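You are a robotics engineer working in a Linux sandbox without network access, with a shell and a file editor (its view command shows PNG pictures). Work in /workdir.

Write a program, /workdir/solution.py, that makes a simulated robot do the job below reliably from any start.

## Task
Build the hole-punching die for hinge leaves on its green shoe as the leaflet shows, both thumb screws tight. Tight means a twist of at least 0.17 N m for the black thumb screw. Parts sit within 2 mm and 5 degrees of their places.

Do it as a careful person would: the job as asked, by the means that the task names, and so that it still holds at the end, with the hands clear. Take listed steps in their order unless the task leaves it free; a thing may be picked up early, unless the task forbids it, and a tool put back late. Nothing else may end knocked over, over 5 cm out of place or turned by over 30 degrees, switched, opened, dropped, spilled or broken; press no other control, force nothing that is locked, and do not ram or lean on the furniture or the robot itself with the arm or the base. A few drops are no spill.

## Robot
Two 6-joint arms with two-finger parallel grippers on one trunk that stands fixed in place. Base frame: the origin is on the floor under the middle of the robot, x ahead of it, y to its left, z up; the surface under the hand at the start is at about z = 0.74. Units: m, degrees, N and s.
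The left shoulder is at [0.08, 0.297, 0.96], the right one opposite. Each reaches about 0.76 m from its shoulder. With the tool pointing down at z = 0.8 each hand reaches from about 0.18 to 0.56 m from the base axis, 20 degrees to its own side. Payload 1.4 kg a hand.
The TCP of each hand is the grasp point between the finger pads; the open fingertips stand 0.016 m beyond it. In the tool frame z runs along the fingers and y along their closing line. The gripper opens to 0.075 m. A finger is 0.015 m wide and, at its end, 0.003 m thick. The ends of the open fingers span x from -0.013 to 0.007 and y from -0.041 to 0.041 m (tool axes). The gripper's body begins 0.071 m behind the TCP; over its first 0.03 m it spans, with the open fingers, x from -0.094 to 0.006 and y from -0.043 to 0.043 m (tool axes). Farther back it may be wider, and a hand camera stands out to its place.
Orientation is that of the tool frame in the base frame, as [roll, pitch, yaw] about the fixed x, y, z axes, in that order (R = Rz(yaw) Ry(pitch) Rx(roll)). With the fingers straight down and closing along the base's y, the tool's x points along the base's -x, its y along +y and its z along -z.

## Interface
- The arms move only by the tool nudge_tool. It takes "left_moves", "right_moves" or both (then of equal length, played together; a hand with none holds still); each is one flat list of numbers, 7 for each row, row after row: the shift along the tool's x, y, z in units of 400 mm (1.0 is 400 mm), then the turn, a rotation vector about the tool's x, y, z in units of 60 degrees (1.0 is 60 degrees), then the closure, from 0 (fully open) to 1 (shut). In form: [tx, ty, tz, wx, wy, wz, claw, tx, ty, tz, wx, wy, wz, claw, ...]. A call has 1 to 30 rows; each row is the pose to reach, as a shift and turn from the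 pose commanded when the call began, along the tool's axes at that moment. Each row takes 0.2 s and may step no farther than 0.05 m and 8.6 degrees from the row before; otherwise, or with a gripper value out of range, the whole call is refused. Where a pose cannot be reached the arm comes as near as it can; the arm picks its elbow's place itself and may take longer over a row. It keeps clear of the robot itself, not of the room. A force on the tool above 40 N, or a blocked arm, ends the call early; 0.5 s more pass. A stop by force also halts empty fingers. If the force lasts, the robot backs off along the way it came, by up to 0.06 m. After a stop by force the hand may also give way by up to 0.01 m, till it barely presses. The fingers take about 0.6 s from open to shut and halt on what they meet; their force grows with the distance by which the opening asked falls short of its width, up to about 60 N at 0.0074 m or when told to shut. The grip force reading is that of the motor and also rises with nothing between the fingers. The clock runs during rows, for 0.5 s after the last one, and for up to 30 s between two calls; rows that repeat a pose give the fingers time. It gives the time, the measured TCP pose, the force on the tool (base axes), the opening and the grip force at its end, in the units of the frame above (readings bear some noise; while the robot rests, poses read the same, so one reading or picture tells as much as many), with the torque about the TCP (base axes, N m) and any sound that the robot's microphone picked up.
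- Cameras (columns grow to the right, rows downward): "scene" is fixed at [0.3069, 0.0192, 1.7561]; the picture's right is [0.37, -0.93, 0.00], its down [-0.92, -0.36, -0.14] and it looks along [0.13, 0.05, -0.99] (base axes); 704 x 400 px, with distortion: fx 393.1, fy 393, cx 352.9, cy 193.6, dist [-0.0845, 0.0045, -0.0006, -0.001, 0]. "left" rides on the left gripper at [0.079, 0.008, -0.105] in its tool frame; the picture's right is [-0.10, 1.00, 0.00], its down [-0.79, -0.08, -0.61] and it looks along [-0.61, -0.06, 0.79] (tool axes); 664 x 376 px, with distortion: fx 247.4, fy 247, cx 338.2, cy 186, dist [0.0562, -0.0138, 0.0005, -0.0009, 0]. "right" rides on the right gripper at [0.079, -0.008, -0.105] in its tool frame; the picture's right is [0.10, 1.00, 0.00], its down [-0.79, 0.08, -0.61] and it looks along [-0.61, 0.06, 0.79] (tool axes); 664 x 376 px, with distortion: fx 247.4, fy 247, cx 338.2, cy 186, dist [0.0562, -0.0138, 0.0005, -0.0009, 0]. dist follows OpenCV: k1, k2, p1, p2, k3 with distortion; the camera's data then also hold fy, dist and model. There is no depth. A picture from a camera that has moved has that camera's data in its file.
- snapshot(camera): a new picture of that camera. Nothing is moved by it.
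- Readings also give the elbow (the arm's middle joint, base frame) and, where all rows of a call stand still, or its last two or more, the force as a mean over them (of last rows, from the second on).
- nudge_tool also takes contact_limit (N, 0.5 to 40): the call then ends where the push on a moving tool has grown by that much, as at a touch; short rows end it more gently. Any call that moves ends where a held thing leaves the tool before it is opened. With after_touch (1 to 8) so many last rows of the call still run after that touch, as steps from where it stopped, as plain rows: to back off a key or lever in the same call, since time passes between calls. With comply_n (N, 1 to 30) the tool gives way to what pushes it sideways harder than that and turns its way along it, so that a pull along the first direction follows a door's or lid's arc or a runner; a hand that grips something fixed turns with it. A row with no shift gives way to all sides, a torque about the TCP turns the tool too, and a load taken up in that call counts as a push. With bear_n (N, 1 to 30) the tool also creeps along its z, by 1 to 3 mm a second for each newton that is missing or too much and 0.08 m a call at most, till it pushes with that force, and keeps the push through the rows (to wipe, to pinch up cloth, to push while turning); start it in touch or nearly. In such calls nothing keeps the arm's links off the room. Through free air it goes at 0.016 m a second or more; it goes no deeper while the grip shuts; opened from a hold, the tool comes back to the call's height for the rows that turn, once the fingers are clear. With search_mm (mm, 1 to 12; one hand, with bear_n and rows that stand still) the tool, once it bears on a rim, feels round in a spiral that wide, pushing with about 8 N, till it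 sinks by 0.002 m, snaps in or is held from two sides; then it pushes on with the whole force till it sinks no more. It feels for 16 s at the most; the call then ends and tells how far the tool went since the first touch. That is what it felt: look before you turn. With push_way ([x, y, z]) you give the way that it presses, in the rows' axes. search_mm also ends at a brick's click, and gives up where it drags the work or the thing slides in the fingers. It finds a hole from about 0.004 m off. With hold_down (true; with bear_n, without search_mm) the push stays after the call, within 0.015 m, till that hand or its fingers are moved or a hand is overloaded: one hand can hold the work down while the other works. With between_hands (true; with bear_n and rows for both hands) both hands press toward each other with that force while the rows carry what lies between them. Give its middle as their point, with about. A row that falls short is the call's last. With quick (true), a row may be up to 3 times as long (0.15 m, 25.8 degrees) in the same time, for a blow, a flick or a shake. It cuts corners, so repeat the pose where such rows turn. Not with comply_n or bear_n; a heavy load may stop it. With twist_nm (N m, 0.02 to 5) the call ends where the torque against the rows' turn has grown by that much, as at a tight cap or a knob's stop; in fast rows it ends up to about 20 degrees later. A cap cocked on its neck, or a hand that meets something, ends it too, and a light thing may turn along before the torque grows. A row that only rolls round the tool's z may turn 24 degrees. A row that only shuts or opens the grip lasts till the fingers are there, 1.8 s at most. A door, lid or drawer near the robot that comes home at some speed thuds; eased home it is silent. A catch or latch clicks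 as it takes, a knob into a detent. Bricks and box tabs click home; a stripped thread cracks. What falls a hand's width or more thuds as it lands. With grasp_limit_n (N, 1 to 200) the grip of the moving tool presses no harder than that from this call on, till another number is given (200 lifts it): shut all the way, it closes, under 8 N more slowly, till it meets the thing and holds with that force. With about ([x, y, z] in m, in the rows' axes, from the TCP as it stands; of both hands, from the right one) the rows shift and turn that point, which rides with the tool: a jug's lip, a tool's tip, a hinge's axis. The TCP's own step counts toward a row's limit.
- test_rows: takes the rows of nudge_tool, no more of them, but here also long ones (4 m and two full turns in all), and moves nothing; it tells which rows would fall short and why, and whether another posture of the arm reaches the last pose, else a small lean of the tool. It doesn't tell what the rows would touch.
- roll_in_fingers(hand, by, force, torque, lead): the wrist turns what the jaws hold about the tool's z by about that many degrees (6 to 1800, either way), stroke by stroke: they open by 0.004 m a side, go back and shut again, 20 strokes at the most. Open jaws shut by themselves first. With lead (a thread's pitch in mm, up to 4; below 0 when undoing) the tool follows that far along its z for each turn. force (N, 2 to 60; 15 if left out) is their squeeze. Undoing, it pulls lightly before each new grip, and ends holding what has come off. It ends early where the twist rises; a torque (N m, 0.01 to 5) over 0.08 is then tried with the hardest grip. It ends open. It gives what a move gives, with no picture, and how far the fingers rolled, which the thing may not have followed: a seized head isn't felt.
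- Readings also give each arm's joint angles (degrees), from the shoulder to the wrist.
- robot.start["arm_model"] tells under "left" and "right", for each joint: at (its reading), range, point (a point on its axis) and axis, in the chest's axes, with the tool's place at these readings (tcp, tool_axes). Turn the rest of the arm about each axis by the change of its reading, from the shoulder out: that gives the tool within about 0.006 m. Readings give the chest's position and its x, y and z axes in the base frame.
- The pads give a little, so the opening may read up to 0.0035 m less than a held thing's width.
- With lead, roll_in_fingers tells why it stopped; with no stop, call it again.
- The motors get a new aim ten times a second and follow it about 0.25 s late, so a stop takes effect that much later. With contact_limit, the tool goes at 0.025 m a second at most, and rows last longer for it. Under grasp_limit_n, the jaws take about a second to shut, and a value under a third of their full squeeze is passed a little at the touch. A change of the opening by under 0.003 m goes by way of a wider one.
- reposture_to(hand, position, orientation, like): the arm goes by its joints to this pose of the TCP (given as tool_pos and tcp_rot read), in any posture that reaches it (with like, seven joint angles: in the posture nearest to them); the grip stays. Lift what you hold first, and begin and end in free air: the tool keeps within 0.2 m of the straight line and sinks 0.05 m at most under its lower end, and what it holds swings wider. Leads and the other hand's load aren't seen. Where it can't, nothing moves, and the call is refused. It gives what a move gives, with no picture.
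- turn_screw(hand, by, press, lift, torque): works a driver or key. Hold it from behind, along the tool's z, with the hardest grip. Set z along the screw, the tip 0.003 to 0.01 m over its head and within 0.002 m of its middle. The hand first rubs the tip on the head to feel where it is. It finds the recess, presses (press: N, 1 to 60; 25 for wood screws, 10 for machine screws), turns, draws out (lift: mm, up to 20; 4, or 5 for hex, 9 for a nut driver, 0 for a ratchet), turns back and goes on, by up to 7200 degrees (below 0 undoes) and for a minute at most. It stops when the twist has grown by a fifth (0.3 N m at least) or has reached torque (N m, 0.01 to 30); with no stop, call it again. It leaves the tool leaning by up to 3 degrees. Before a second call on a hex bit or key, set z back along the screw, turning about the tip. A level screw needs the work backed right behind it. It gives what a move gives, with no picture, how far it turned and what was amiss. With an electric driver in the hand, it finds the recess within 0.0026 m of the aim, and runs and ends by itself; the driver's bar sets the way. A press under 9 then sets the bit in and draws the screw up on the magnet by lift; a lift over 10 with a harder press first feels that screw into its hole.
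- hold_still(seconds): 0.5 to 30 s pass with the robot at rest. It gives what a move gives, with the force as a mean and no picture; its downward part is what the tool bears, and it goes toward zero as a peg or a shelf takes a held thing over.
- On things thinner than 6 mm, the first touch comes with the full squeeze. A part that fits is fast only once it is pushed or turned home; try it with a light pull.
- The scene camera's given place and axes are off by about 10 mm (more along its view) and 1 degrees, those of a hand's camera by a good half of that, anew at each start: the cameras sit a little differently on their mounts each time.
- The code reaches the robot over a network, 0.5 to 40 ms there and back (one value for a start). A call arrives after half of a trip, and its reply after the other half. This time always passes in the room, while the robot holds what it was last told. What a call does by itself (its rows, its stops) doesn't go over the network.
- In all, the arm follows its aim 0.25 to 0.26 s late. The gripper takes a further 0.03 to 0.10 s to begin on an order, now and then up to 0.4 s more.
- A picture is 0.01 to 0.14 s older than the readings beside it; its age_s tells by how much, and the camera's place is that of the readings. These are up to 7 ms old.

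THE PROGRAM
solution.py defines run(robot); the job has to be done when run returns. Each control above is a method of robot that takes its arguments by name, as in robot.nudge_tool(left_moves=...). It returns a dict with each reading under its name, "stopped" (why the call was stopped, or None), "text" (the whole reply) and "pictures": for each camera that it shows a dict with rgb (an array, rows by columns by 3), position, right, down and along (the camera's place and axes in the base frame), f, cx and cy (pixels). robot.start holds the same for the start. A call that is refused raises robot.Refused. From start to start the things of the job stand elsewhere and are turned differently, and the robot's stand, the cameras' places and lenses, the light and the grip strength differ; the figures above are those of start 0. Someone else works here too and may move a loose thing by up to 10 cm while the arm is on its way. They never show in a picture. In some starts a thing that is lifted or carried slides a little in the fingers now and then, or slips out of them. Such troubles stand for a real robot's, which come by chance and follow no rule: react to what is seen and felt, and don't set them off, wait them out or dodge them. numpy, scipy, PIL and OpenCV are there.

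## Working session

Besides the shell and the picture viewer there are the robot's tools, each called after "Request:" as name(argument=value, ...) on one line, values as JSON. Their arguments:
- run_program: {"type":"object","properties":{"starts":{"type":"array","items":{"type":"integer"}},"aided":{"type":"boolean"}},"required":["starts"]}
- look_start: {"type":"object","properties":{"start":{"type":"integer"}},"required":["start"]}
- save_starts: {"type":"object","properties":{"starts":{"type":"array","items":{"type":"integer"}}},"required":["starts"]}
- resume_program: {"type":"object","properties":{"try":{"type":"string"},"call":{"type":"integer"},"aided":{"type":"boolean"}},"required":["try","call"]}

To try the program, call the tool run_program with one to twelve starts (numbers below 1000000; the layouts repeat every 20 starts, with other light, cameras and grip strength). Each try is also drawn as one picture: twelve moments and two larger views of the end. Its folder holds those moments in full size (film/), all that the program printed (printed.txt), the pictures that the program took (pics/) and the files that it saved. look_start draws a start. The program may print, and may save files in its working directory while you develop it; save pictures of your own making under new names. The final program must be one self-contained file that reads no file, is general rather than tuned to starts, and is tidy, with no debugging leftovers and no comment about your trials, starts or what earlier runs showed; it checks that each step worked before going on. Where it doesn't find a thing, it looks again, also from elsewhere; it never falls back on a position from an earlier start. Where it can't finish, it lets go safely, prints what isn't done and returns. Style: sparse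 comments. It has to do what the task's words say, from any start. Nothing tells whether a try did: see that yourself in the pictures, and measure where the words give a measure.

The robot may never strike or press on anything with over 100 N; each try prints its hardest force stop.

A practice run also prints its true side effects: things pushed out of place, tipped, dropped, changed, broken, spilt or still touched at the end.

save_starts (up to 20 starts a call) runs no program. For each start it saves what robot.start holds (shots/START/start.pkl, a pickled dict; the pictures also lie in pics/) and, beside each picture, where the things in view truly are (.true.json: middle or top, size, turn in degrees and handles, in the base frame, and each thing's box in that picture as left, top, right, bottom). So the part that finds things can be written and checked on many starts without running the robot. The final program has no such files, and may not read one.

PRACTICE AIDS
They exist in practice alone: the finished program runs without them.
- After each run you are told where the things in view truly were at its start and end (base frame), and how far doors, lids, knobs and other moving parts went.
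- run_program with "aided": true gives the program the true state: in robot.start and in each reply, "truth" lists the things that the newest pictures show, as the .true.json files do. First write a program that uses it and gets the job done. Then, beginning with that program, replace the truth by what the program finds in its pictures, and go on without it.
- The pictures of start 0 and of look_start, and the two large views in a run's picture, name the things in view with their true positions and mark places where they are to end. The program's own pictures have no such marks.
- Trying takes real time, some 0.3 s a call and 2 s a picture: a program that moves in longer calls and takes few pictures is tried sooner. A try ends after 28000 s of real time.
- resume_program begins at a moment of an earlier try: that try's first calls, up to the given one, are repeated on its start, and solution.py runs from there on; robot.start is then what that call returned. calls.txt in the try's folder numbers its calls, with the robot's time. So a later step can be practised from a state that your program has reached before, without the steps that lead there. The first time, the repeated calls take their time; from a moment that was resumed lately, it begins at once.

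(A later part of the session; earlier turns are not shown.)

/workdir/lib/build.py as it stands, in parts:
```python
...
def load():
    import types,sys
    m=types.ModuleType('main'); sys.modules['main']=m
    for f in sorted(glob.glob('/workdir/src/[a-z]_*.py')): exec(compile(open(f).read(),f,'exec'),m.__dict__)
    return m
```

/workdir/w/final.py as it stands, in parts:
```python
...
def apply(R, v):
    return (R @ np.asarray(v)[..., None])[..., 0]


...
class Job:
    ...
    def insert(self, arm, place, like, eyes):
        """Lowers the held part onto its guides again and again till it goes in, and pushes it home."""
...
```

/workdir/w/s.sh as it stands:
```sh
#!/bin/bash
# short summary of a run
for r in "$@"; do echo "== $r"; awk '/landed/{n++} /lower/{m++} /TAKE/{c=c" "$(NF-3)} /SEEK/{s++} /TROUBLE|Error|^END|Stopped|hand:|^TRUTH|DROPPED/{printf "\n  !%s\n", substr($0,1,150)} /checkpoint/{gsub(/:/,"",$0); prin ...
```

View /workdir/w/a.png

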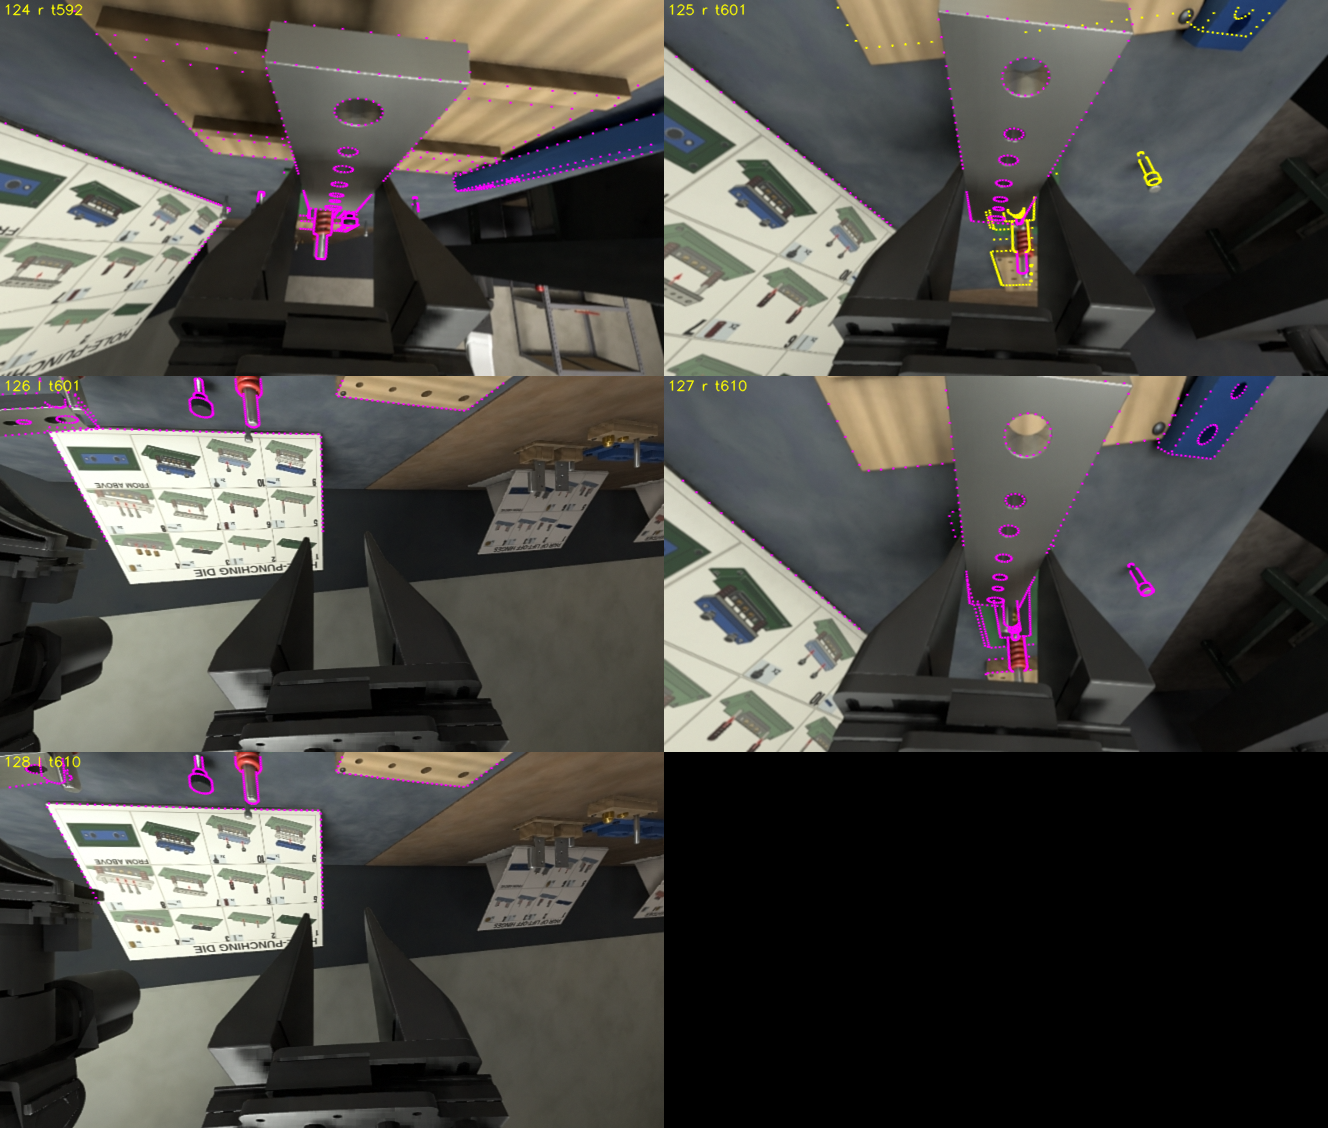

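```bash
cd /workdir; sed -n 150,260p lib/dbg.py; cat > w/tr.py <<'E'
# python w/tr.py RUN t0 t1 : calls with readings
import sys,pickle; sys.path.insert(0,'/workdir/lib')
import numpy as np
log=pickle.load(open(f'/workdir/runs/{sys.argv[1]}/log.pkl','rb')); a,b=map(float,sys.argv[2:4])
for n,k,r in log:
    if 't' in r and a<=r['t']<=b and n!='snapshot':
        s='left' if 'left_moves' in k or k.get('hand')=='left' else 'right'
        rows=np.array(k.get(s+'_moves',[])).reshape(-1,7)
        print('%.1f'%r['t'],n,s[0],len(rows),(rows[-1,:3]*400).round(0) if len(rows) else '',r[s+'_tool_pos'],r[s+'_tcp_rot'],r[s+'_wrist_force'],r[s+'_grip_width'],r['stopped'] or '', r['text'][:200].split('\n')[0] if len(sys.argv)>4 else '')
E
python w/tr.py 030_start69 588 611; python w/tr.py 030_start64 870 903
```

```text
class Log:
    def __init__(s,robot):
        s.r=robot; s.log=[('start',{},slim(robot.start))]; s.start=robot.start; s.Refused=robot.Refused; s.truth=robot.start.get('truth'); s.n=0; s.cap=CAP; s.shots=0
    def __getattr__(s,n):
        if n.startswith('__'): raise AttributeError(n)
        def f(**k):
            r=getattr(s.r,n)(**k); s.n+=1; s.log.append((n,k,slim(r))); s.truth=r.get('truth') or s.truth
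            for c,p in (r.get('pictures') or {}).items(): NUM[id(p['rgb'])]=s.shots; s.log[-1][2]['shot']=s.shots; s.log[-1][2]['lens']={k:v for k,v in p.items() if k!='rgb'}; s.shots+=1
            if r.get('t',0)>s.cap: s.cap=1e9; raise Cap()
            return r
        return f
    def note(s,**k): s.log.append(('note',k,{}))
    def save(s): pickle.dump(s.log,open('log.pkl','wb'))
    def __getstate__(s): return {}
CAP=3300
def keep(robot,v,tag=''):
    robot.note(view=dict(tag=tag,call=NUM.get(id(v.rgb)),p=v.p,R=v.R,focal=v.focal,centre=v.centre,dist=v.dist,side=v.arm.name,tool=v.arm.tool(v.state)[:2],
        bodies=[(b.kind,)+b.pose()[:2] for b in v.arm.world.bodies],dots=[(o.body.kind,o.fit,(o.uv+o.shift@o.twist).astype(np.float32)) for o in v.outlines.values()]))
class Kept(View):
    @property
    def rgb(s): return s.__dict__['rgb'] if 'rgb' in s.__dict__ else cv2.imread('/workdir/runs/%s/pics/%03d_%s.png'%(s.run,s.call,s.side))[...,::-1].copy()
def kept(run):
    out=[]
    for n,k,r in pickle.load(open(f'/workdir/runs/{run}/log.pkl','rb')):
        if n=='note' and 'view' in k:
            v=Kept.__new__(Kept); v.__dict__.update(k['view']); v.run=run; v.size=np.array([664,376]); v.cache={}; out.append(v)
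    return out
def checkpoint(robot,obj,label=''):
    g,obj.grasps=obj.grasps,None
    pickle.dump((robot.n,obj),open(f'ck_{robot.n}.pkl','wb')); obj.grasps=g; print(f'[checkpoint {label}: call {robot.n} t={now(robot)} cpu={time.process_time():.0f}]')
def verdict(robot,first):
    pil=min([t['centre'] for t in first if t['name']=='guide pillar'],key=lambda c:c[1]); sh=np.array([pil[0]-.03,pil[1]-.295,.762]); o=[]
    for t in robot.snapshot(camera='scene').get('truth') or []:
        k=NAMES.get(t['name'],t['name']); c=(np.array(t['centre'])-sh)/MM
        st=[s for s in STEPS if s[0]==k]
        if st: c-=[0,min(st[0][1],key=lambda y:abs(y-c[1])),(51 if k=='screw' else st[0][2])+SHAPES[k].height/2/MM]
        o.append('%s(%.0f,%.0f,%.0f%s)'%(k[:2]+'P'*('plate' in k),*c,',t%d'%t['tilt'] if t['tilt']>1 else ''))
    print('TRUTH',' '.join(o).replace('-0','0'))
def dev_run(robot,main=None):
    import resource
    robot=Log(robot); STATE['robot']=robot; t0=time.time(); first=robot.truth
    with Quiet():
        try: (main or M.run)(robot)
        except Cap: print('Stopped: CAP')
        except Exception: traceback.print_exc(file=sys.stdout)
        if first: verdict(robot,first)
        print('END t=%.0f cpu=%.0f real=%.0f mem=%.0f'%(now(robot),time.process_time(),time.time()-t0,resource.getrusage(0).ru_maxrss/1e3))
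    robot.save()
import functools,glob
@functools.lru_cache(64)
def picfiles(run): return [f for f in sorted(glob.glob(f'/workdir/runs/{run}/pics/*.png'),key=lambda f:int(os.path.basename(f).split('_')[0])) if not os.path.basename(f).startswith('000')]
def picture(run,k): return cv2.imread(picfiles(run)[k])[...,::-1].copy()
Kept.rgb=property(lambda s:s.__dict__['rgb'] if 'rgb' in s.__dict__ else picture(s.run,s.call))
_dev=dev
def dev(what,*a):
    if what=='tried':
        if a[-1] or a[-2]>.36: _dev('print','  tried',*a)
    else: _dev(what,*a)
M.dev=dev
588.4 nudge_tool r 15 [22. -1. 26.] [0.5126, -0.2411, 0.7692] [178.5, 36.9, -87.0] [-1.8, -1.3, -0.1] 0.0555  
589.8 nudge_tool r 2 [0. 0. 0.] [0.5128, -0.2412, 0.7693] [178.6, 36.9, -86.9] [0.3, -0.5, -0.8] 0.0421  
591.8 nudge_tool r 7 [-28.  -2. -33.] [0.5086, -0.2417, 0.7958] [177.1, 36.9, -87.9] [0.6, -0.2, -4.9] 0.0421  
596.4 nudge_tool r 15 [-254.  -13.  100.] [0.5101, -0.1197, 0.866] [177.1, 13.8, -100.6] [-1.7, -25.5, 3.2] 0.0421  
601.3 nudge_tool l 18 [ -65. -272.   14.] [0.3715, 0.1358, 0.9659] [179.2, 53.1, -161.8] [-0.4, -1.5, 0.0] 0.0311  
608.2 nudge_tool r 26 [31.  6. 41.] [0.5058, -0.1166, 0.8558] [176.2, 5.9, -99.2] [0.4, -23.8, 9.1] 0.0421  
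609.8 nudge_tool r 5 [111.   1. -89.] [0.5058, -0.1291, 0.8557] [176.1, 3.8, -99.9] [-3.4, -4.0, -3.6] 0.0421  
870.4 nudge_tool r 14 [-0.  0. -0.] [0.5359, -0.3517, 0.7726] [178.4, -21.1, 89.4] [-3.8, 0.3, 1.0] 0.0562  
871.8 nudge_tool r 2 [0. 0. 0.] [0.5364, -0.3517, 0.7728] [178.3, -21.1, 89.4] [-1.1, 1.0, 0.3] 0.0417  
873.8 nudge_tool r 7 [ 17.   3. -41.] [0.5316, -0.3538, 0.7934] [-180.0, -20.7, 88.8] [-0.8, 0.7, -5.8] 0.0417  
879.1 nudge_tool r 20 [291.  16.  31.] [0.5573, -0.2074, 0.8722] [179.5, -2.7, 79.7] [-11.5, -26.3, 1.4] 0.0417  
885.6 nudge_tool l 27 [ -59. -422.   42.] [0.3856, -0.0074, 0.9286] [-177.1, 37.9, 103.6] [-0.4, -0.3, -0.2] 0.0198  
892.0 nudge_tool r 26 [-19.  -4.  44.] [0.5559, -0.2088, 0.8437] [-179.9, -1.3, 80.0] [-3.9, -29.2, 8.1] 0.0415  
893.6 nudge_tool r 5 [-127.    8.  -57.] [0.5544, -0.2248, 0.8412] [-179.5, 0.5, 79.0] [-4.9, -3.8, -1.8] 0.042  
900.6 nudge_tool r 25 [143. -27.  10.] [0.5624, -0.205, 0.8416] [179.8, 10.0, 80.6] [-8.4, -25.7, 3.6] 0.042  
902.4 nudge_tool r 5 [-140.   12.  -30.] [0.562, -0.2207, 0.8421] [180.0, 11.6, 79.8] [0.5, -4.2, -1.5] 0.042  
```

```bash
cd /workdir; w/s.sh 030_start64 | cut -c1-400 | head -12; grep -n -B12 -A6 "blocked" runs/030_start64/out.txt | cut -c1-200 | head -90
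```

```text
== 030_start64
survey[L0 G0 S5] dowel[L2 G1 3.26] dowel[L2 G1 6.54] dieP[L4 G2 6.65] bush[L1 G1 3.44] bush[L1 G2 4.77] 
  ! 430 TROUBLE the bush is not where it should be
bush[L1 G2 8.28 7.09 S1] pillar[L2 G1 2.72] 
  ! 592 TROUBLE stopped in row 5 (left hand): the arm was blocked; the commanded pose is now the measured one
  ! 623 TROUBLE stopped in row 5 (left hand): the arm was blocked; the commanded pose is now the measured one
  ! 712 TROUBLE stopped in row 5 (left hand): the arm was blocked; the commanded pose is now the measured one
pillar[L12 G2 6.32 6.90] spring[L1 G2 1.87] spring[L1 G1 0.97] 
  ! 902 TROUBLE a pose is out of reach
  ! 902 TROUBLE there is no free way
  ! 902 TROUBLE there is no free way
  ! 902 TROUBLE there is no free way
198- 558    lower [-1.2  0.4 -2.0]
199- 558    look [0.70] pillar [0.602 0.263 0.749] lean 0.2
200- 560    grip 11.30
201- 562    look [0.80] foot [56.5  0.2 61.8] axis [52.   0.2] sd [0.2 0.2 0.4]
202- 562  PUT cost 3.45 True foot [56.5  0.2 61.8] axis [52.   0.2] sd [0.2 0.2 0.4]
203- 576    look [0.61 0.70] foot [56.4  0.1 61.7] axis [51.9  0. ] sd [0.2 0.2 0.3]
204- 580    landed [ 1.5  0.3 -0.0] 0.76 aim [ 0.0  0.0  0.0] trim [ 1.0  0.2  0.0]
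205- 582    pressed [ 2.0 -0.3 -0.0] 0.19 [-0.4  1.0  5.7]
206- 583    look [0.54 0.73] foot [56.7  0.1 61.8] axis [52.1  0. ] sd [0.2 0.2 0.3]
207- 583    seen [ 5.2  1.2 -0.0] 0.36
208- 587    landed [-0.9 -0.4 -0.0] 2.78 aim [ 0.0 -0.1 -0.0] trim [ 0.4  0.0  0.0]
209- 588    pressed [-1.6 -0.4 -0.0] 14.05 [ 2.2 -1.1  1.6]
210: 592 TROUBLE stopped in row 5 (left hand): the arm was blocked; the commanded pose is now the measured one
211- 594  PUT cost 11.44 True foot [56.7  0.1 61.8] axis [52.1  0. ] sd [0.2 0.2 0.3]
212- 601    look [0.61 0.74] foot [56.6  0.2 61.7] axis [51.9 -0. ] sd [0.2 0.2 0.3]
213- 605    landed [ 0.7  0.9 -0.0] 0.68 aim [ 0.0  0.0  0.0] trim [ 0.8  0.2  0.0]
214- 607    pressed [ 1.5  0.5 -0.0] -0.21 [-2.3  2.7  5.8]
215- 608    look [0.62 0.80] foot [58.   0.2 61.1] axis [52.5  0. ] sd [0.3 0.2 0.3]
216- 608    seen [ 2.7  3.0 -0.0] 1.04
217- 612    landed [ 0.2  0.7 -0.0] 1.42 aim [-0.0 -0.0 -0.0] trim [ 0.5 -0.2  0.0]
218- 613    pressed [ 0.4  0.5 -0.0] 1.35 [-1.8  1.7  6.0]
219- 614    look [0.60 0.81] foot [57.9  0.2 61.3] axis [52.4  0. ] sd [0.3 0.2 0.3]
220- 614    seen [ 2.3  0.9 -0.0] 1.04
221- 618    landed [-0.4  0.6 -0.0] 1.99 aim [-0.0 -0.0 -0.0] trim [ 0.4 -0.5  0.0]
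222- 620    pressed [-1.8 -0.5 -0.0] 14.04 [ 1.5 -1.0  1.5]
223: 623 TROUBLE stopped in row 5 (left hand): the arm was blocked; the commanded pose is now the measured one
224- 626  PUT cost 19.09 [ 0.600  0.202  0.749] foot [57.9  0.2 61.3] axis [52.4  0. ] sd [0.3 0.2 0.3]
225- 642    look [0.75 0.74] foot [57.1  0.2 61.5] axis [53.4  0.3] sd [0.2 0.2 0.3]
226- 645    landed [-0.7 -0.9 -0.0] 2.30 aim [ 0.0  0.0  0.0] trim [ 0.6 -0.7  0.0]
227- 647    pressed [-0.3 -0.7 -0.0] 9.37 [ 2.2 -0.1  1.9]
228- 650    pushed [ 4.1  0.5  2.4] [-5.2  0.8 10.7]
229- 651    look [0.76 0.80] foot [57.6  0.4 60.5] axis [54.3  0.9] sd [0.3 0.2 0.3]
--
242- 690    look [0.58 0.82] foot [57.1 -0.2 61.9] axis [52.4 -0.4] sd [0.2 0.2 0.3]
243- 690    seen [ 5.0  0.5  0.0] 0.25
244- 694    landed [ 0.5  0.6  0.0] 0.94 aim [-0.0  0.0  0.0] trim [ 0.2 -0.2  0.0]
245- 696    pressed [ 1.3 -0.2  0.0] 0.52 [-1.0  1.3  5.4]
246- 697    look [0.61 0.80] foot [57.2 -0.2 62. ] axis [52.7 -0.5] sd [0.2 0.2 0.3]
247- 697    seen [ 2.8  0.2  0.0] 0.40
248- 701    landed [ 0.3  0.7  0.0] 0.96 aim [-0.0  0.0  0.0] trim [-0.0 -0.4  0.0]
249- 702    pressed [ 1.0  0.1  0.0] 0.52 [-1.1  1.3  4.9]
250- 704    look [0.59 0.77] foot [57.4 -0.2 61.8] axis [52.9 -0.5] sd [0.2 0.2 0.3]
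251- 704    seen [ 2.5  0.9  0.0] 0.43
252- 708    landed [-0.1  0.0  0.0] 1.37 aim [-0.0  0.0  0.0] trim [-0.1 -0.7  0.0]
253- 709    pressed [-1.4 -1.0  0.0] 12.03 [ 1.8 -1.3  1.6]
254: 712 TROUBLE stopped in row 5 (left hand): the arm was blocked; the commanded pose is now the measured one
255- 715  PUT cost 11.32 True foot [57.4 -0.2 61.8] axis [52.9 -0.5] sd [0.2 0.2 0.3]
256- 721    look [0.61 0.85] foot [57.6 -0.2 60.5] axis [52.5 -0.5] sd [0.2 0.2 0.3]
257- 725    landed [ 0.4 -0.5  0.0] 0.19 aim [ 0.0  0.0  0.0] trim [-0.1 -0.7  0.0]
258- 727    pressed [ 0.9 -0.9  0.0] -0.35 [-2.1  2.5  5.6]
259- 728    look [0.59 0.85] foot [57.7 -0.2 61. ] axis [53.  -0.6] sd [0.2 0.2 0.3]
260- 728    seen [ 3.5  0.5  0.0] 0.13
```

```bash
cd /workdir; python w/tr.py 030_start64 583 596;  python w/tr.py 030_start64 617 626; python w/tr.py 030_start64 706 716; python - <<'E'
import pickle,numpy as np
np.set_printoptions(precision=1,suppress=True,linewidth=170)
log=pickle.load(open('/workdir/runs/030_start64/log.pkl','rb'))
for n,k,r in log:
    if 't' in r and 586<r['t']<595 and n=='nudge_tool':
        print(r['t'],r['left_joint angles']); print(np.array(k['left_moves']).reshape(-1,7)*[400,400,400,60,60,60,1]) if r['stopped'] else 0; print(r['text'][:300] if r['stopped'] else '')
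E
grep -c "blocked" runs/0[23]*/out.txt | grep -v ":0"
```

```text
583.0 nudge_tool l 3 [-58.   3. -27.] [0.5606, -0.1319, 0.8318] [179.1, 47.8, 139.7] [-0.9, -0.6, -0.4] 0.0113  
586.9 nudge_tool l 13 [20. -5. 11.] [0.5558, -0.1327, 0.8297] [179.5, 47.6, 139.5] [0.3, 0.1, 1.6] 0.0113  
588.4 nudge_tool l 5 [41.  0.  8.] [0.5546, -0.1323, 0.8167] [179.5, 47.0, 139.6] [1.9, -1.7, 0.8] 0.0113  
589.8 nudge_tool l 4 [-13.   5.   6.] [0.5569, -0.1316, 0.8136] [179.4, 47.5, 139.3] [-1.2, 0.6, 4.0] 0.0113  
591.8 nudge_tool l 5 [72. -1. 11.] [0.5569, -0.132, 0.8139] [179.5, 47.6, 139.3] [-0.5, -1.1, 3.1] 0.0113 stopped in row 5 (left hand): the arm was blocked; the commanded pose is now the measured one 
593.2 nudge_tool l 4 [-38.   1. -31.] [0.5556, -0.1306, 0.8479] [179.4, 46.9, 139.2] [1.1, -1.6, -1.7] 0.0113  
593.9 reposture_to l 0  [0.5545, -0.1302, 0.8468] [179.4, 46.5, 139.2] [-2.1, 1.4, -0.9] 0.0113  
618.4 nudge_tool l 13 [19. -4. 12.] [0.5572, -0.1321, 0.8307] [-180.0, 47.5, 135.7] [-0.5, -0.1, 0.5] 0.0113  
619.9 nudge_tool l 5 [41. -1.  8.] [0.5552, -0.1326, 0.8169] [180.0, 47.0, 135.7] [0.5, -1.0, 1.5] 0.0113  
621.3 nudge_tool l 4 [-13.   5.   5.] [0.5574, -0.1312, 0.8139] [179.9, 47.3, 135.3] [0.0, 0.1, 2.5] 0.0113  
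623.3 nudge_tool l 5 [72. -3. 11.] [0.558, -0.1322, 0.8132] [179.9, 47.7, 135.3] [0.9, 0.5, 3.3] 0.0113 stopped in row 5 (left hand): the arm was blocked; the commanded pose is now the measured one 
625.1 nudge_tool l 5 [-38.   1. -31.] [0.5547, -0.1298, 0.846] [180.0, 46.6, 135.4] [0.2, 0.6, -0.7] 0.0113  
625.9 reposture_to l 0  [0.5544, -0.1297, 0.8459] [180.0, 46.5, 135.4] [0.1, 0.5, -1.4] 0.0113  
707.5 nudge_tool l 13 [19. -4. 12.] [0.5557, -0.1319, 0.8311] [178.6, 48.4, 139.0] [0.5, 0.7, 1.8] 0.0108  
709.1 nudge_tool l 5 [42.  0.  7.] [0.554, -0.1326, 0.8187] [178.7, 47.8, 139.0] [1.0, 0.0, 1.4] 0.0108  
710.4 nudge_tool l 4 [-14.   4.   6.] [0.5565, -0.1315, 0.814] [178.6, 48.1, 138.8] [0.3, -0.7, 5.0] 0.0108  
712.5 nudge_tool l 5 [73. -1. 10.] [0.5567, -0.1324, 0.8141] [178.6, 48.2, 138.8] [0.4, 0.3, 2.2] 0.0108 stopped in row 5 (left hand): the arm was blocked; the commanded pose is now the measured one 
713.9 nudge_tool l 4 [-38.   1. -30.] [0.5549, -0.1292, 0.8459] [178.6, 46.9, 138.7] [-3.1, 1.7, -2.1] 0.0108  
714.6 reposture_to l 0  [0.5541, -0.1293, 0.8457] [178.6, 46.8, 138.7] [-0.8, 2.0, -1.0] 0.0108  
586.9 [41.4, 66.2, 0.0, 47.1, 19.0, 91.1, 0.6]

588.4 [41.5, 67.4, 0.0, 47.4, 18.2, 91.3, 0.7]

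589.8 [41.2, 67.6, 0.0, 48.1, 16.9, 90.9, 0.3]

591.8 [41.2, 67.6, 0.0, 48.1, 16.7, 90.9, 0.4]
[[25.3 -0.2  5.   0.   3.9  0.   1. ]
 [50.6 -0.5  8.7  0.1  7.8  0.   1. ]
 [72.1 -0.6 10.7  0.1 11.1  0.1  1. ]
 [72.1 -0.6 10.7  0.1 11.1  0.1  1. ]
 [72.1 -0.6 10.7  0.1 11.1  0.1  1. ]]
t: 591.8
left_tool_pos: [0.5569, -0.132, 0.8139]
left_tcp_rot: [179.5, 47.6, 139.3]
left_wrist_force: [-0.5, -1.1, 3.1]
left_mean force: [-3.34, 2.7, 10.98]
left_torque: [0.04, 0.11, -0.01]
left_grip_width: 0.0113
left_grasp_force: 40.3
left_joint angles: [41.2, 67.6, 0.0, 48.1, 16.7, 90.9, 0.4]
lef
593.2 [41.2, 65.5, 0.0, 44.1, 23.6, 90.9, 0.3]

runs/030_start64/out.txt:3
```

```bash
cd /workdir; python - <<'E'
import pickle,numpy as np,glob
from scipy.spatial.transform import Rotation as Ro
np.set_printoptions(precision=1,suppress=True,linewidth=170)
out=[]
for f in sorted(glob.glob('runs/030_start*/log.pkl')):
    log=pickle.load(open(f,'rb')); cmd={}
    for n,k,r in log:
        if n=='reposture_to': cmd[k['hand']]=(np.array(k['position']),Ro.from_euler('xyz',k['orientation'],degrees=True))
        if n=='nudge_tool':
            for s in ('left','right'):
                if s+'_moves' in k and s in cmd:
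                    row=np.array(k[s+'_moves'][-7:]); p,R=cmd[s]; cmd[s]=(p+R.apply(row[:3]*.4),R*Ro.from_rotvec(np.radians(row[3:6]*60)))
                    d=np.linalg.norm(cmd[s][0]-r[s+'_tool_pos'])*1000; a=np.degrees((cmd[s][1].inv()*Ro.from_euler('xyz',r[s+'_tcp_rot'],degrees=True)).magnitude())
                    out.append((d,a,bool(r['stopped']),f[14:16],r['t'],len(k[s+'_moves'])//7))
                    if r['stopped']: del cmd[s]
out.sort(reverse=True)
for o in out[:30]: print('%.0f %.1f'%o[:2],o[2:])
print(np.percentile([o[0] for o in out],[50,90,99]))
E
awk '/TAKE.*screw/{f=1} f' runs/030_start67/out.txt | cut -c1-200 | head -90
```

```text
146 27.1 (False, '69', 596.4, 15)
145 22.4 (False, '64', 900.6, 25)
143 23.7 (False, '64', 879.1, 20)
143 24.1 (False, '64', 892.0, 26)
142 24.7 (False, '69', 608.2, 26)
100 13.4 (True, '64', 712.5, 5)
100 13.5 (True, '64', 591.8, 5)
99 13.3 (True, '64', 623.3, 5)
97 12.9 (False, '64', 736.0, 5)
93 12.9 (False, '68', 200.3, 5)
91 12.5 (False, '70', 199.5, 5)
89 12.6 (False, '68', 798.1, 5)
88 12.9 (False, '70', 982.8, 5)
86 12.3 (False, '78', 920.1, 5)
85 14.1 (False, '77', 808.4, 5)
84 11.7 (False, '68', 971.7, 5)
81 10.5 (False, '64', 220.7, 5)
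81 10.3 (False, '64', 268.5, 5)
79 12.6 (False, '61', 1196.6, 5)
75 10.9 (False, '70', 922.9, 5)
74 10.2 (False, '64', 544.2, 5)
74 11.1 (False, '70', 590.6, 5)
72 10.2 (False, '62', 837.9, 5)
72 10.1 (False, '64', 786.6, 5)
72 9.7 (False, '70', 152.7, 5)
72 13.0 (False, '61', 1056.7, 5)
70 9.4 (False, '68', 121.4, 5)
69 8.8 (False, '69', 566.8, 5)
67 8.6 (False, '65', 169.4, 5)
67 10.1 (False, '77', 760.3, 5)
[ 4.  20.7 54.6]
1192 TAKE screw [0.284 0.057 0.741] lean 0.7 arm 0 cost 1.86 0.04 tilt 6.84
1198    look [0.86] screw [0.284 0.057 0.741] lean 0.7
1202    lower [ 0.3  1.0 -0.2]
1202    look [0.75] screw [0.284 0.057 0.741] lean 0.6
1204    grip 23.90
1206    look [0.79] foot [-2.7 -0.4 41.2] axis [ 6.6 -0.6] sd [0.4 0.1 0.4]
1206  PUT cost 0.04 True foot [-2.7 -0.4 41.2] axis [ 6.6 -0.6] sd [0.4 0.1 0.4]
1215    look [0.81 0.41] foot [-2.3 -0.5 40.6] axis [ 6.3 -0.8] sd [0.3 0.1 0.3]
1218    landed [ 1.0 -0.1  0.0] 3.49 aim [ 0.0  0.0  0.0] trim [ 0.6 -1.4 -0.1]
1220    pressed [ 0.0 -0.3  0.0] 14.67 [-0.4  0.5  1.5]
1223    pushed [ 0.0  0.3  1.1] [ 4.2 -1.4  8.4]
1224    look [0.69 0.62] foot [-2.2 -0.4 40.4] axis [ 5.9 -0.9] sd [0.5 0.2 0.3]
1224    seen [ 0.9 -0.7  0.0] 14.83
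1227    look [0.84 0.75] screw [0.46  0.073 0.818] lean 0.9
1227    left at [ 0.3  1.2  0.3] 0.87
[checkpoint screw at 46 mm: call 663 t=1227.4 cpu=254]
1227 TAKE screw [0.508 0.109 0.745] lean 0.5 arm 0 cost 3.23 0.88 tilt 15.32
1233    look [-1.00] screw [0.508 0.109 0.745] lean 0.5
1233 TROUBLE the screw is not where it should be
1233 SEEK [screw] [ 0.507  0.109  0.750] 4
1266   tried screw [ 0.507  0.109  0.765] 0.50 0.70 True
1266  found screw [0.508 0.108 0.745] lean 0.5 0.73
1266 TAKE screw [0.508 0.108 0.745] lean 0.0 arm 0 cost 3.70 0.85 tilt 15.00
1278    look [-1.00] screw [0.507 0.108 0.745] lean 0.0
1282    lower [ 0.4  1.5 -0.3]
1282    look [-1.00] screw [0.507 0.108 0.745] lean 0.0
1284    grip 23.70
1287 TROUBLE stopped in row 9 (left hand): the held thing left the tool; the commanded pose is now the measured one
1287 TROUBLE the screw is not where it should be
1287 SEEK [screw] [ 0.508  0.110  0.750] 4
1316   tried screw [ 0.545  0.162  0.759] 179.78 0.67 True
1316  found screw [0.545 0.162 0.778] lean 179.6 0.67
1350    review screw [0.545 0.161 0.778] lean 179.9 0.63
1350 TROUBLE it cannot be reached
1372    review screw [0.545 0.161 0.778] lean 179.5 0.68
1372 TROUBLE it cannot be reached
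1396    review screw [0.545 0.161 0.778] lean 179.7 0.67
1396 TROUBLE it cannot be reached
1421    review screw [0.545 0.161 0.778] lean 179.8 0.66
1421 TROUBLE it cannot be reached
1445    review screw [0.545 0.161 0.778] lean 179.7 0.64
1445 TROUBLE it cannot be reached
1467    review screw [0.545 0.161 0.778] lean 179.7 0.68
1467 TROUBLE it cannot be reached
1490    review screw [0.545 0.161 0.778] lean 179.8 0.67
1490 TROUBLE it cannot be reached
Stopped: it cannot be reached. Not done: the screw at -46 mm, tightening the screw at 46 mm, centring the plates.
TRUTH pi(0,1,0,t2) do(0,0,0) sp(0,1,0) pi(0,1,0,t2) do(0,0,0) sp(0,1,0) diP(-1,0,0) bu(-1,0,0) pu(0,2,0) bu(0,0,0) pu(0,2,0) bu(-1,0,0) pu(0,2,0) puP(0,2,0) toP(-1,2,-1) sc(84,90,-74,t180)
END t=1496 cpu=323 real=2808 mem=214
```

```bash
cd /workdir; cat w/ck.py; sed -n 1,385p src/a_geo.py | grep -n "" | sed -n 95,385p | cut -d: -f2-
```

```text
import sys; sys.path.insert(0,'/workdir/lib')
from dbg import *
def load_ck(run,n):
    n,job=pickle.load(open(f'/workdir/runs/{run}/ck_{n}.pkl','rb'))
    for b in job.world.bodies: b.shape=SHAPES[b.kind]
    job.grasps={kind: (Grasps.of_round if SHAPES[kind].round else Grasps.of_plate)(SHAPES[kind]) for kind, *_ in STEPS}
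    return job
JOINT_HIGH = np.array([173, 118, 175, 88, 178, 118.])
LINK_MASS = np.array([1.47, .98, .47, .4, .7])


def forward(side, q):
    """Tool pose, and a point and the direction of each joint axis. side is 1 for left, -1 for right."""
    points = np.array([[.06, 0, .96], [.08, 0, .96], [.08, 0, 1.224], [.02, 0, 1.469], [.02, 0, 1.543],
                       [.02, 0, 1.543], [.064, -.1663 * side, 1.543]]) + [0, .3 * side, 0]
    axes = np.array([[0, 0, -side], [0, 1, 0], [0, 1, 0], [0, 1, 0], [-side, 0, 0], [0, 1, 0.]])
    R, p = EYE, np.zeros(3)
    for i in range(6):
        r = rot(axes[i] * q[i] * DEG)
        points[i], axes[i], p, R = R @ points[i] + p, R @ axes[i], p + R @ (points[i] - r @ points[i]), R @ r
    return R @ points[6] + p, R @ np.array([[1, 0, 0], [0, 0, -side], [0, side, 0]]), points[:6], axes


def inverse(side, p, R):
    """Joint angles for a tool pose, or for a stack of poses; nan where it is out of reach."""
    x, z = R[..., 0], R[..., 2]
    wrist = p - .044 * x - .1663 * z - [.06, .3 * side, .96]
    a = np.arctan2(wrist[..., 1], wrist[..., 0])
    out = np.stack([np.cos(a), np.sin(a), 0 * a], -1)
    pitch = np.arctan2((z * out).sum(-1), z[..., 2]) % (2 * np.pi)
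    r = (wrist * out).sum(-1) - .02 - .074 * np.sin(pitch)
    h = wrist[..., 2] - .074 * np.cos(pitch)
    upper, fore = .264, np.hypot(.06, .245)
    c = (r * r + h * h - upper ** 2 - fore ** 2) / (2 * upper * fore)
    bend = np.where(abs(c) <= 1, np.arccos(np.clip(c, -1, 1)), np.nan)
    q2 = np.arctan2(r, h) - np.arctan2(fore * np.sin(bend), upper + fore * np.cos(bend))
    q3 = bend + np.arctan2(.06, .245)
    q5 = np.arccos(np.clip(-side * cross(out, z)[..., 2], -1, 1))
    x0 = np.cos(pitch)[..., None] * out - np.sin(pitch)[..., None] * UP
    q6 = np.arctan2((cross(x0, x) * z).sum(-1), (x0 * x).sum(-1))
    return np.stack([-side * a, q2, q3, pitch - q2 - q3, q5, -side * q6], -1) / DEG


def joint_room(q):
    """Degrees left to the nearest joint limit."""
    return np.nan_to_num(np.minimum(q - JOINT_LOW, JOINT_HIGH - q).min(-1), nan=-99)


def jacobian(p, points, axes):
    """Twist of the tool at p for one degree of each joint."""
    return np.vstack([cross(axes, p - points).T, axes.T]) * DEG


def gravity_torque(R, points, axes):
    centres = np.vstack([(points[1:4] + points[2:5]) / 2, points[4] + np.outer([.02, .08], R[:, 2])])
    moments = cross(centres[None] - points[:, None], np.outer(LINK_MASS, -9.8 * UP)[None])
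    return np.triu((moments * axes[:, None]).sum(-1), -1).sum(1)


# ---------------------------------------------------------------- shapes

def segment(a, b, step):
    a, b = np.array(a, float), np.array(b, float)
    n = max(1, round(norm(b - a) / step))
    return np.c_[a + np.outer((np.arange(n) + .5) / n, b - a), np.tile((b - a) / n, (n, 1))]


def circle(x, y, z, r, n):
    a = (np.arange(n) + .5) * 2 * np.pi / n
    c, s = r * np.cos(a), r * np.sin(a)
    return np.c_[x + c, y + s, z + 0 * a, -s * 2 * np.pi / n, c * 2 * np.pi / n, 0 * a]


def rectangle(hx, hy, z, step, y=0):
    c = [(hx, y - hy, z), (hx, y + hy, z), (-hx, y + hy, z), (-hx, y - hy, z)]
    return np.vstack([segment(c[i - 1], c[i], step) for i in range(4)])


def corners(xs, ys, zs):
    return np.array([[x, y, z] for x in xs for y in ys for z in zs], float)


class Solid:
    """A convex piece, from its corners in mm."""

    def __init__(self, points):
        self.points = np.array(points, float) * MM
        planes = np.unique(ConvexHull(self.points).equations.round(5), axis=0)
        self.normals, self.offsets = planes[:, :3], planes[:, 3]
        self.centre = self.points.mean(0)
        self.radius = norm(self.points - self.centre, axis=1).max()

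    def distance(self, X):
        return (X @ self.normals.T + self.offsets).max(-1)

    def hides(self, eye, X, margin):
        rays = X - eye
        hidden = norm(cross(unit(rays), self.centre - eye), axis=1) < self.radius + 2 * abs(margin)
        if hidden.any():
            slope = rays[hidden] @ self.normals.T + 1e-12
            t = (margin - self.offsets - self.normals @ eye) / slope
            enter = np.where(slope < 0, t, 0).max(1).clip(0)
            hidden[hidden] = enter < np.where(slope > 0, t, 1).min(1).clip(None, 1)
        return hidden


def block(hx, hy, z0, z1, y=0):
    return Solid(corners((-hx, hx), (y - hy, y + hy), (z0, z1)))


class Shape:
    """Solids, and edges given as rows of a point and a step along the edge, in mm."""
    round = False

    def __init__(self, solids, edges, holes=(), mass=0.):
        self.solids, self.mass = solids, mass
        rims = [circle(x, y, z, r, int(8 + 2 * r)) for x, y, z, r in holes]
        self.lines = np.vstack(list(edges) + rims) * MM
        self.is_hole = np.arange(len(self.lines)) >= sum(map(len, edges))
        self.points = points = np.vstack([s.points for s in solids])
        self.height = points[:, 2].max()
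        self.centre = (points.min(0) + points.max(0)) / 2
        self.reach = norm(points - self.centre, axis=1).max()

    def edges(self, eye):
        return self.lines, self.is_hole

    def sketch(self, eyes):
        """A few edges for each of many eyes, which of them show, and the turn about z that they need."""
        thin = len(self.lines) // 60 + 1
        lines, solid = self.lines[::thin] * np.repeat([1, thin], 3), self.solids[0]
        on_face = abs(lines[:, :3] @ solid.normals.T + solid.offsets) < 1e-5
        facing = eyes @ solid.normals.T + solid.offsets > 0
        return lines[None].astype(np.float32), (facing @ on_face.T) | ~on_face.any(1), np.zeros(len(eyes))

    def quarters(self, points, steps, eye):
        """How much each edge point counts for each of four parts of the outline."""
        return np.array([(points[:, 0] * a > 0) & (points[:, 1] * b > 0) for a in (1, -1) for b in (1, -1)])

    def lowest(self, R):
        return (self.points @ R[..., 2, :, None]).min((-1, -2))

    def resting(self, R):
        """Where the origin lies when the middle is over a point on which the shape rests."""
        return -(R @ self.centre) * [1, 1, 0] - self.lowest(R)[..., None] * UP


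class Plate(Shape):
    def __init__(self, width, length, height, holes, mass):
        hx, hy = width / 2, length / 2
        edges = [rectangle(hx, hy, height, 4), rectangle(hx, hy, 0, 6)]
        edges += [segment(c, c + UP * height, 4) for c in corners((-hx, hx), (-hy, hy), (0,))]
        rims = [(0, y, height, r) for at, r in holes for y in {at, -at}]
        super().__init__([block(hx, hy, 0, height)], edges, rims, mass)
        self.width, self.length = width * MM, length * MM


class Turned(Shape):
    """A part that is round about its z, from pieces (r0, z0, r1, z1) and the heights of its crisp rims."""
    round = True

    def __init__(self, pieces, crisp, mass, bore=0):
        profile = np.array([(0, pieces[0][1])] + [p for piece in pieces for p in (piece[:2], piece[2:])] + [(0, pieces[-1][3])])
        profile = profile[np.r_[True, norm(np.diff(profile, axis=0), axis=1) > 0]]
        faces = unit(np.diff(profile, axis=0))[:, ::-1] * [1, -1]
        rims, sides = [], []
        for (r, z), before, after in zip(profile[1:-1], faces[:-1], faces[1:]):
            if before[0] * after[1] - before[1] * after[0] > 0:
                rims.append(circle(0, 0, z, r, int(8 + 2.5 * r)))
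                sides += [np.r_[before, after, z in crisp]] * len(rims[-1])
        groups = np.split(np.array(pieces), [i + 1 for i in range(len(pieces) - 1) if pieces[i + 1][0] > pieces[i][2]])
        solids = [Solid(np.vstack([circle(0, 0, z, r, 12)[:, :3] for r, z in group.reshape(-1, 2)])) for group in groups]
        super().__init__(solids, rims, [(0, 0, pieces[-1][3], bore)] if bore else (), mass)
        self.sides = np.array(sides + [(0, 1, 0, 1, 1)] * (len(self.lines) - len(sides)))
        self.flanks = np.vstack([segment((r0, 0, z0), (r1, 0, z1), 1.8) for r0, z0, r1, z1 in pieces]) * MM
        self.pieces = np.array(pieces) * MM
        self.radius = self.pieces[:, ::2].max()
        self.width = 2 * self.radius
        self.shaft = self.pieces[self.pieces[:, 1] < .015, ::2].max()
        self.even = self.shaft == self.radius
        self.girth = np.r_[self.pieces.reshape(-1, 2), self.flanks[::4, [0, 2]]] - [0, self.height / 2]
        self.sketches = np.array([self.outline_from(level) for level in np.arange(-82.5, 90, 15)], np.float32)

    def outline_from(self, elevation, count=28):
        eye = self.centre + .25 * np.array([np.cos(elevation * DEG), 0, np.sin(elevation * DEG)])
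        lines = self.edges(eye)[0]
        lines = lines[~np.any([solid.hides(eye, lines[:, :3], -.2 * MM) for solid in self.solids], 0)]
        length = norm(cross(lines[:, 3:], unit(eye - self.centre)), axis=1)
        chosen = np.searchsorted(length.cumsum(), (np.arange(count) + .5) * length.sum() / count)
        return np.c_[lines[chosen, :3], lines[chosen, 3:] * (length.sum() / count / length[chosen])[:, None]]

    def sketch(self, eyes):
        level = (np.arcsin(unit(eyes - self.centre)[:, 2]) / DEG + 90) // 15
        return self.sketches[level.astype(int)], True, np.arctan2(eyes[:, 1], eyes[:, 0])

    def quarters(self, points, steps, eye):
        """The two flanks, the top and the foot."""
        aside, level = cross(unit(eye * [1, 1, 0]), unit(points * [1, 1, 0]))[:, 2], points[:, 2] / self.height
        rim = (1 - 1.3 * aside ** 2).clip(0) * (abs(steps[:, 2]) < 1e-5)
        return np.array([aside.clip(0) ** 2, aside.clip(None, 0) ** 2, rim * (level > .9), rim * (level < .1)])

    def laid(self, relief, middles, headings):
        """The poses in which it lies on what is under it, with its middle over these points."""
        r, s = self.girth.T
        h = relief.height(middles[:, None] + s[:, None] * yawed(headings)[:, None, :, 0]) + r
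        slopes = (h[:, None, s > 0] - h[:, s < 0, None]) / (s[s > 0] - s[s < 0, None])
        levels = (h[:, s < 0, None] - slopes * s[s < 0, None]).reshape(len(h), -1)
        slope = slopes.reshape(len(h), -1)[np.arange(len(h)), levels.argmax(1)]
        R = yawed(headings) @ turned(1, 90 - np.arctan(slope) / DEG)
        return np.c_[middles[:, :2], levels.max(1)] - R @ self.centre, R

    def edges(self, eye):
        sight = eye - self.lines[:, :3]
        sight = np.c_[(sight[:, :2] * unit(self.lines[:, :2])).sum(1), sight[:, 2]]
        first, second = ((sight * self.sides[:, k:k + 2]).sum(1) > 0 for k in (0, 2))
        shown = (first != second) | first & (self.sides[:, 4] > 0)
        lines = [self.lines[shown]]
        r, _, z, dr, _, dz = self.flanks.T
        opening = np.arccos(np.clip((r + dr / dz * (eye[2] - z)) / norm(eye[:2]), -1, 1))
        for sign in (1, -1):
            a = np.arctan2(eye[1], eye[0]) + sign * opening
            c, s = np.cos(a), np.sin(a)
            lines.append(np.c_[r * c, r * s, z, dr * c, dr * s, dz][abs(np.sin(opening)) > .3])
        lines = np.vstack(lines)
        return lines, np.r_[self.is_hole[shown], np.zeros(len(lines) - shown.sum(), bool)]


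SHOE_TOP = 0.762
FIXTURES = {'shoe': SHOE_TOP, 'rack': .763, 'tray': .758, 'leaflet': TABLE}
RACK_HOLES = [(0, -25, 4.6), (0, 25, 4.6), (0, 75, 4.6), (-52, -5, 4.6), (-52, 60, 4.6),
              (50, -80, 5), (50, -35, 5), (50, 15, 7), (50, 75, 7)]
SHAPES = {
    'shoe': Shape([block(40, 98, -22, 0), block(50, 125, -22, -17)]
                  + [Solid(block(7, 7, -17, -11).points / MM + c) for c in corners((-37, 37), (-112, 112), (0,))],
                  [rectangle(40, 98, 0, 6), rectangle(50, 125, -17, 8), rectangle(40, 98, -17, 10)],
                  [(0, y, 0, r) for at, r in ((0, 2.65), (26, 2.65), (46, 3.9), (72, 5.95)) for y in {at, -at}]),
    'rack': Shape([block(76, 104, -23, 0)], [rectangle(76, 104, 0, 8), rectangle(76, 104, -23, 12)],
                  [(x, y, 0, r) for x, y, r in RACK_HOLES[:5]]),
    'tray': Shape([block(117.5, 100, -18, -12), block(103, 5, -12, 0, 35), block(103, 5, -12, 0, -35)],
                  [rectangle(117.5, 100, -12, 10), rectangle(103, 5, 0, 10, 35), rectangle(103, 5, 0, 10, -35)]),
    'leaflet': Shape([Solid(np.vstack([corners((0, 280), (-212, 212), (0,)), corners((140,), (-212, 212), (263,))]))],
                     [segment((0, -212, 0), (0, 212, 0), 10)] + [segment((0, y, 0), (94, y, 176.6), 10) for y in (-212, 212)]),
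    'dowel': Turned([(2.4, 0, 4, 1.6), (4, 1.6, 4, 34.4), (4, 34.4, 2.4, 36)], [], .014),
    'pillar': Turned([(4.3, 0, 6, 1.7), (6, 1.7, 6, 90.3), (6, 90.3, 4.3, 92)], [], .08),
    'bush': Turned([(6.3, 0, 6.9, .7), (6.9, .7, 6.9, 19)], [19], .02, 3),
    'spring': Turned([(10, .4, 11.3, 2.4), (11.3, 2.4, 11.3, 43.4), (11.3, 43.4, 10, 45.4)], [], .04),
    'punch': Turned([(2.5, 0, 2.5, 6), (2.5, 6, 4, 9.5), (4, 9.5, 4, 33), (6, 33, 6, 40.4), (6, 40.4, 5.4, 41)], [41], .018),
    'screw': Turned([(3, 0, 4, 1.2), (4, 1.2, 4, 20), (7, 20, 7, 29), (12.15, 29, 12.15, 38), (12.15, 38, 11.3, 39)], [20], .03),
    'die plate': Plate(40, 114, 10, ((0, 7.2), (26, 7.2), (46, 4.2)), .3),
    'punch plate': Plate(42, 174, 10, ((0, 4.2), (26, 4.2), (46, 3.5), (72, 6.3)), .2),
    'top plate': Plate(42, 174, 15, ((46, 4.3), (72, 6.3)), .3),
}

# One finger in mm, y outward from its pad.
FINGER_OUTLINE = np.array([[-54.8, 2.3, -40], [-34.1, 1.1, -15], [-7, -.1, 16], [4.5, -.1, 16], [6, .2, 16],
                           [6, 2.7, 16], [5.6, 7.8, -10.5], [5.6, 22.1, -45]])
FINGER_SECTIONS = [corners((-7, 6), (0, 2.8), (16,)), corners((-30, 6), (0, 7.8), (-10.5,)),
                   corners((-84, 6), (0, 33), (-71,))]
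PADS = np.array([0, 0, 10 * MM])
FINGER_SOLIDS = {sign: [Solid(np.vstack(FINGER_SECTIONS[i:i + 2]) * [1, sign, 1]) for i in (0, 1)] for sign in (1, -1)}


class Relief:
    """The height of the things over a patch of the table."""

    def __init__(self, bodies, centre=(.5, 0), half=(.45, .7), cell=3 * MM, floor=TABLE):
        self.cell, self.corner = cell, np.array(centre[:2]) - half
        self.size = (2 * np.array(half) / cell).astype(int)
        self.maps = {0: np.full(self.size, floor, np.float32)}
        for body in bodies:
            p, R, _ = body.pose()
            for solid in body.shape.solids:
                self.add(solid, p, R)

    def cells(self, X):
        return ((X[..., :2] - self.corner) / self.cell + .5).astype(np.int32).clip(0, self.size - 1)

    def add(self, solid, p, R):
        cells = self.cells(solid.points @ R.T + p)
        (i0, j0), (i1, j1) = cells.min(0), cells.max(0) + 1
        x, y = np.ogrid[i0:i1, j0:j1]
        top, bottom = np.inf, -np.inf
        for n, d in zip(solid.normals @ R.T, solid.offsets):
            room = -d - n[0] * (x * self.cell + self.corner[0] - p[0]) - n[1] * (y * self.cell + self.corner[1] - p[1])
            if n[2] > -1e-6:
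                top = np.minimum(top, room / max(n[2], 1e-6))
            else:
                bottom = np.maximum(bottom, room / n[2])
        patch = self.maps[0][i0:i1, j0:j1]
        patch[:] = np.where(top >= bottom, np.maximum(patch, top + p[2]), patch)

    def height(self, X, margin=0):
        """The greatest height within margin of each point."""
        k = round(margin / self.cell)
        if k not in self.maps:
            self.maps[k] = cv2.dilate(self.maps[0], cv2.getStructuringElement(cv2.MORPH_ELLIPSE, (2 * k + 1,) * 2))
        cells = self.cells(X)
        return self.maps[k][cells[..., 0], cells[..., 1]]
```

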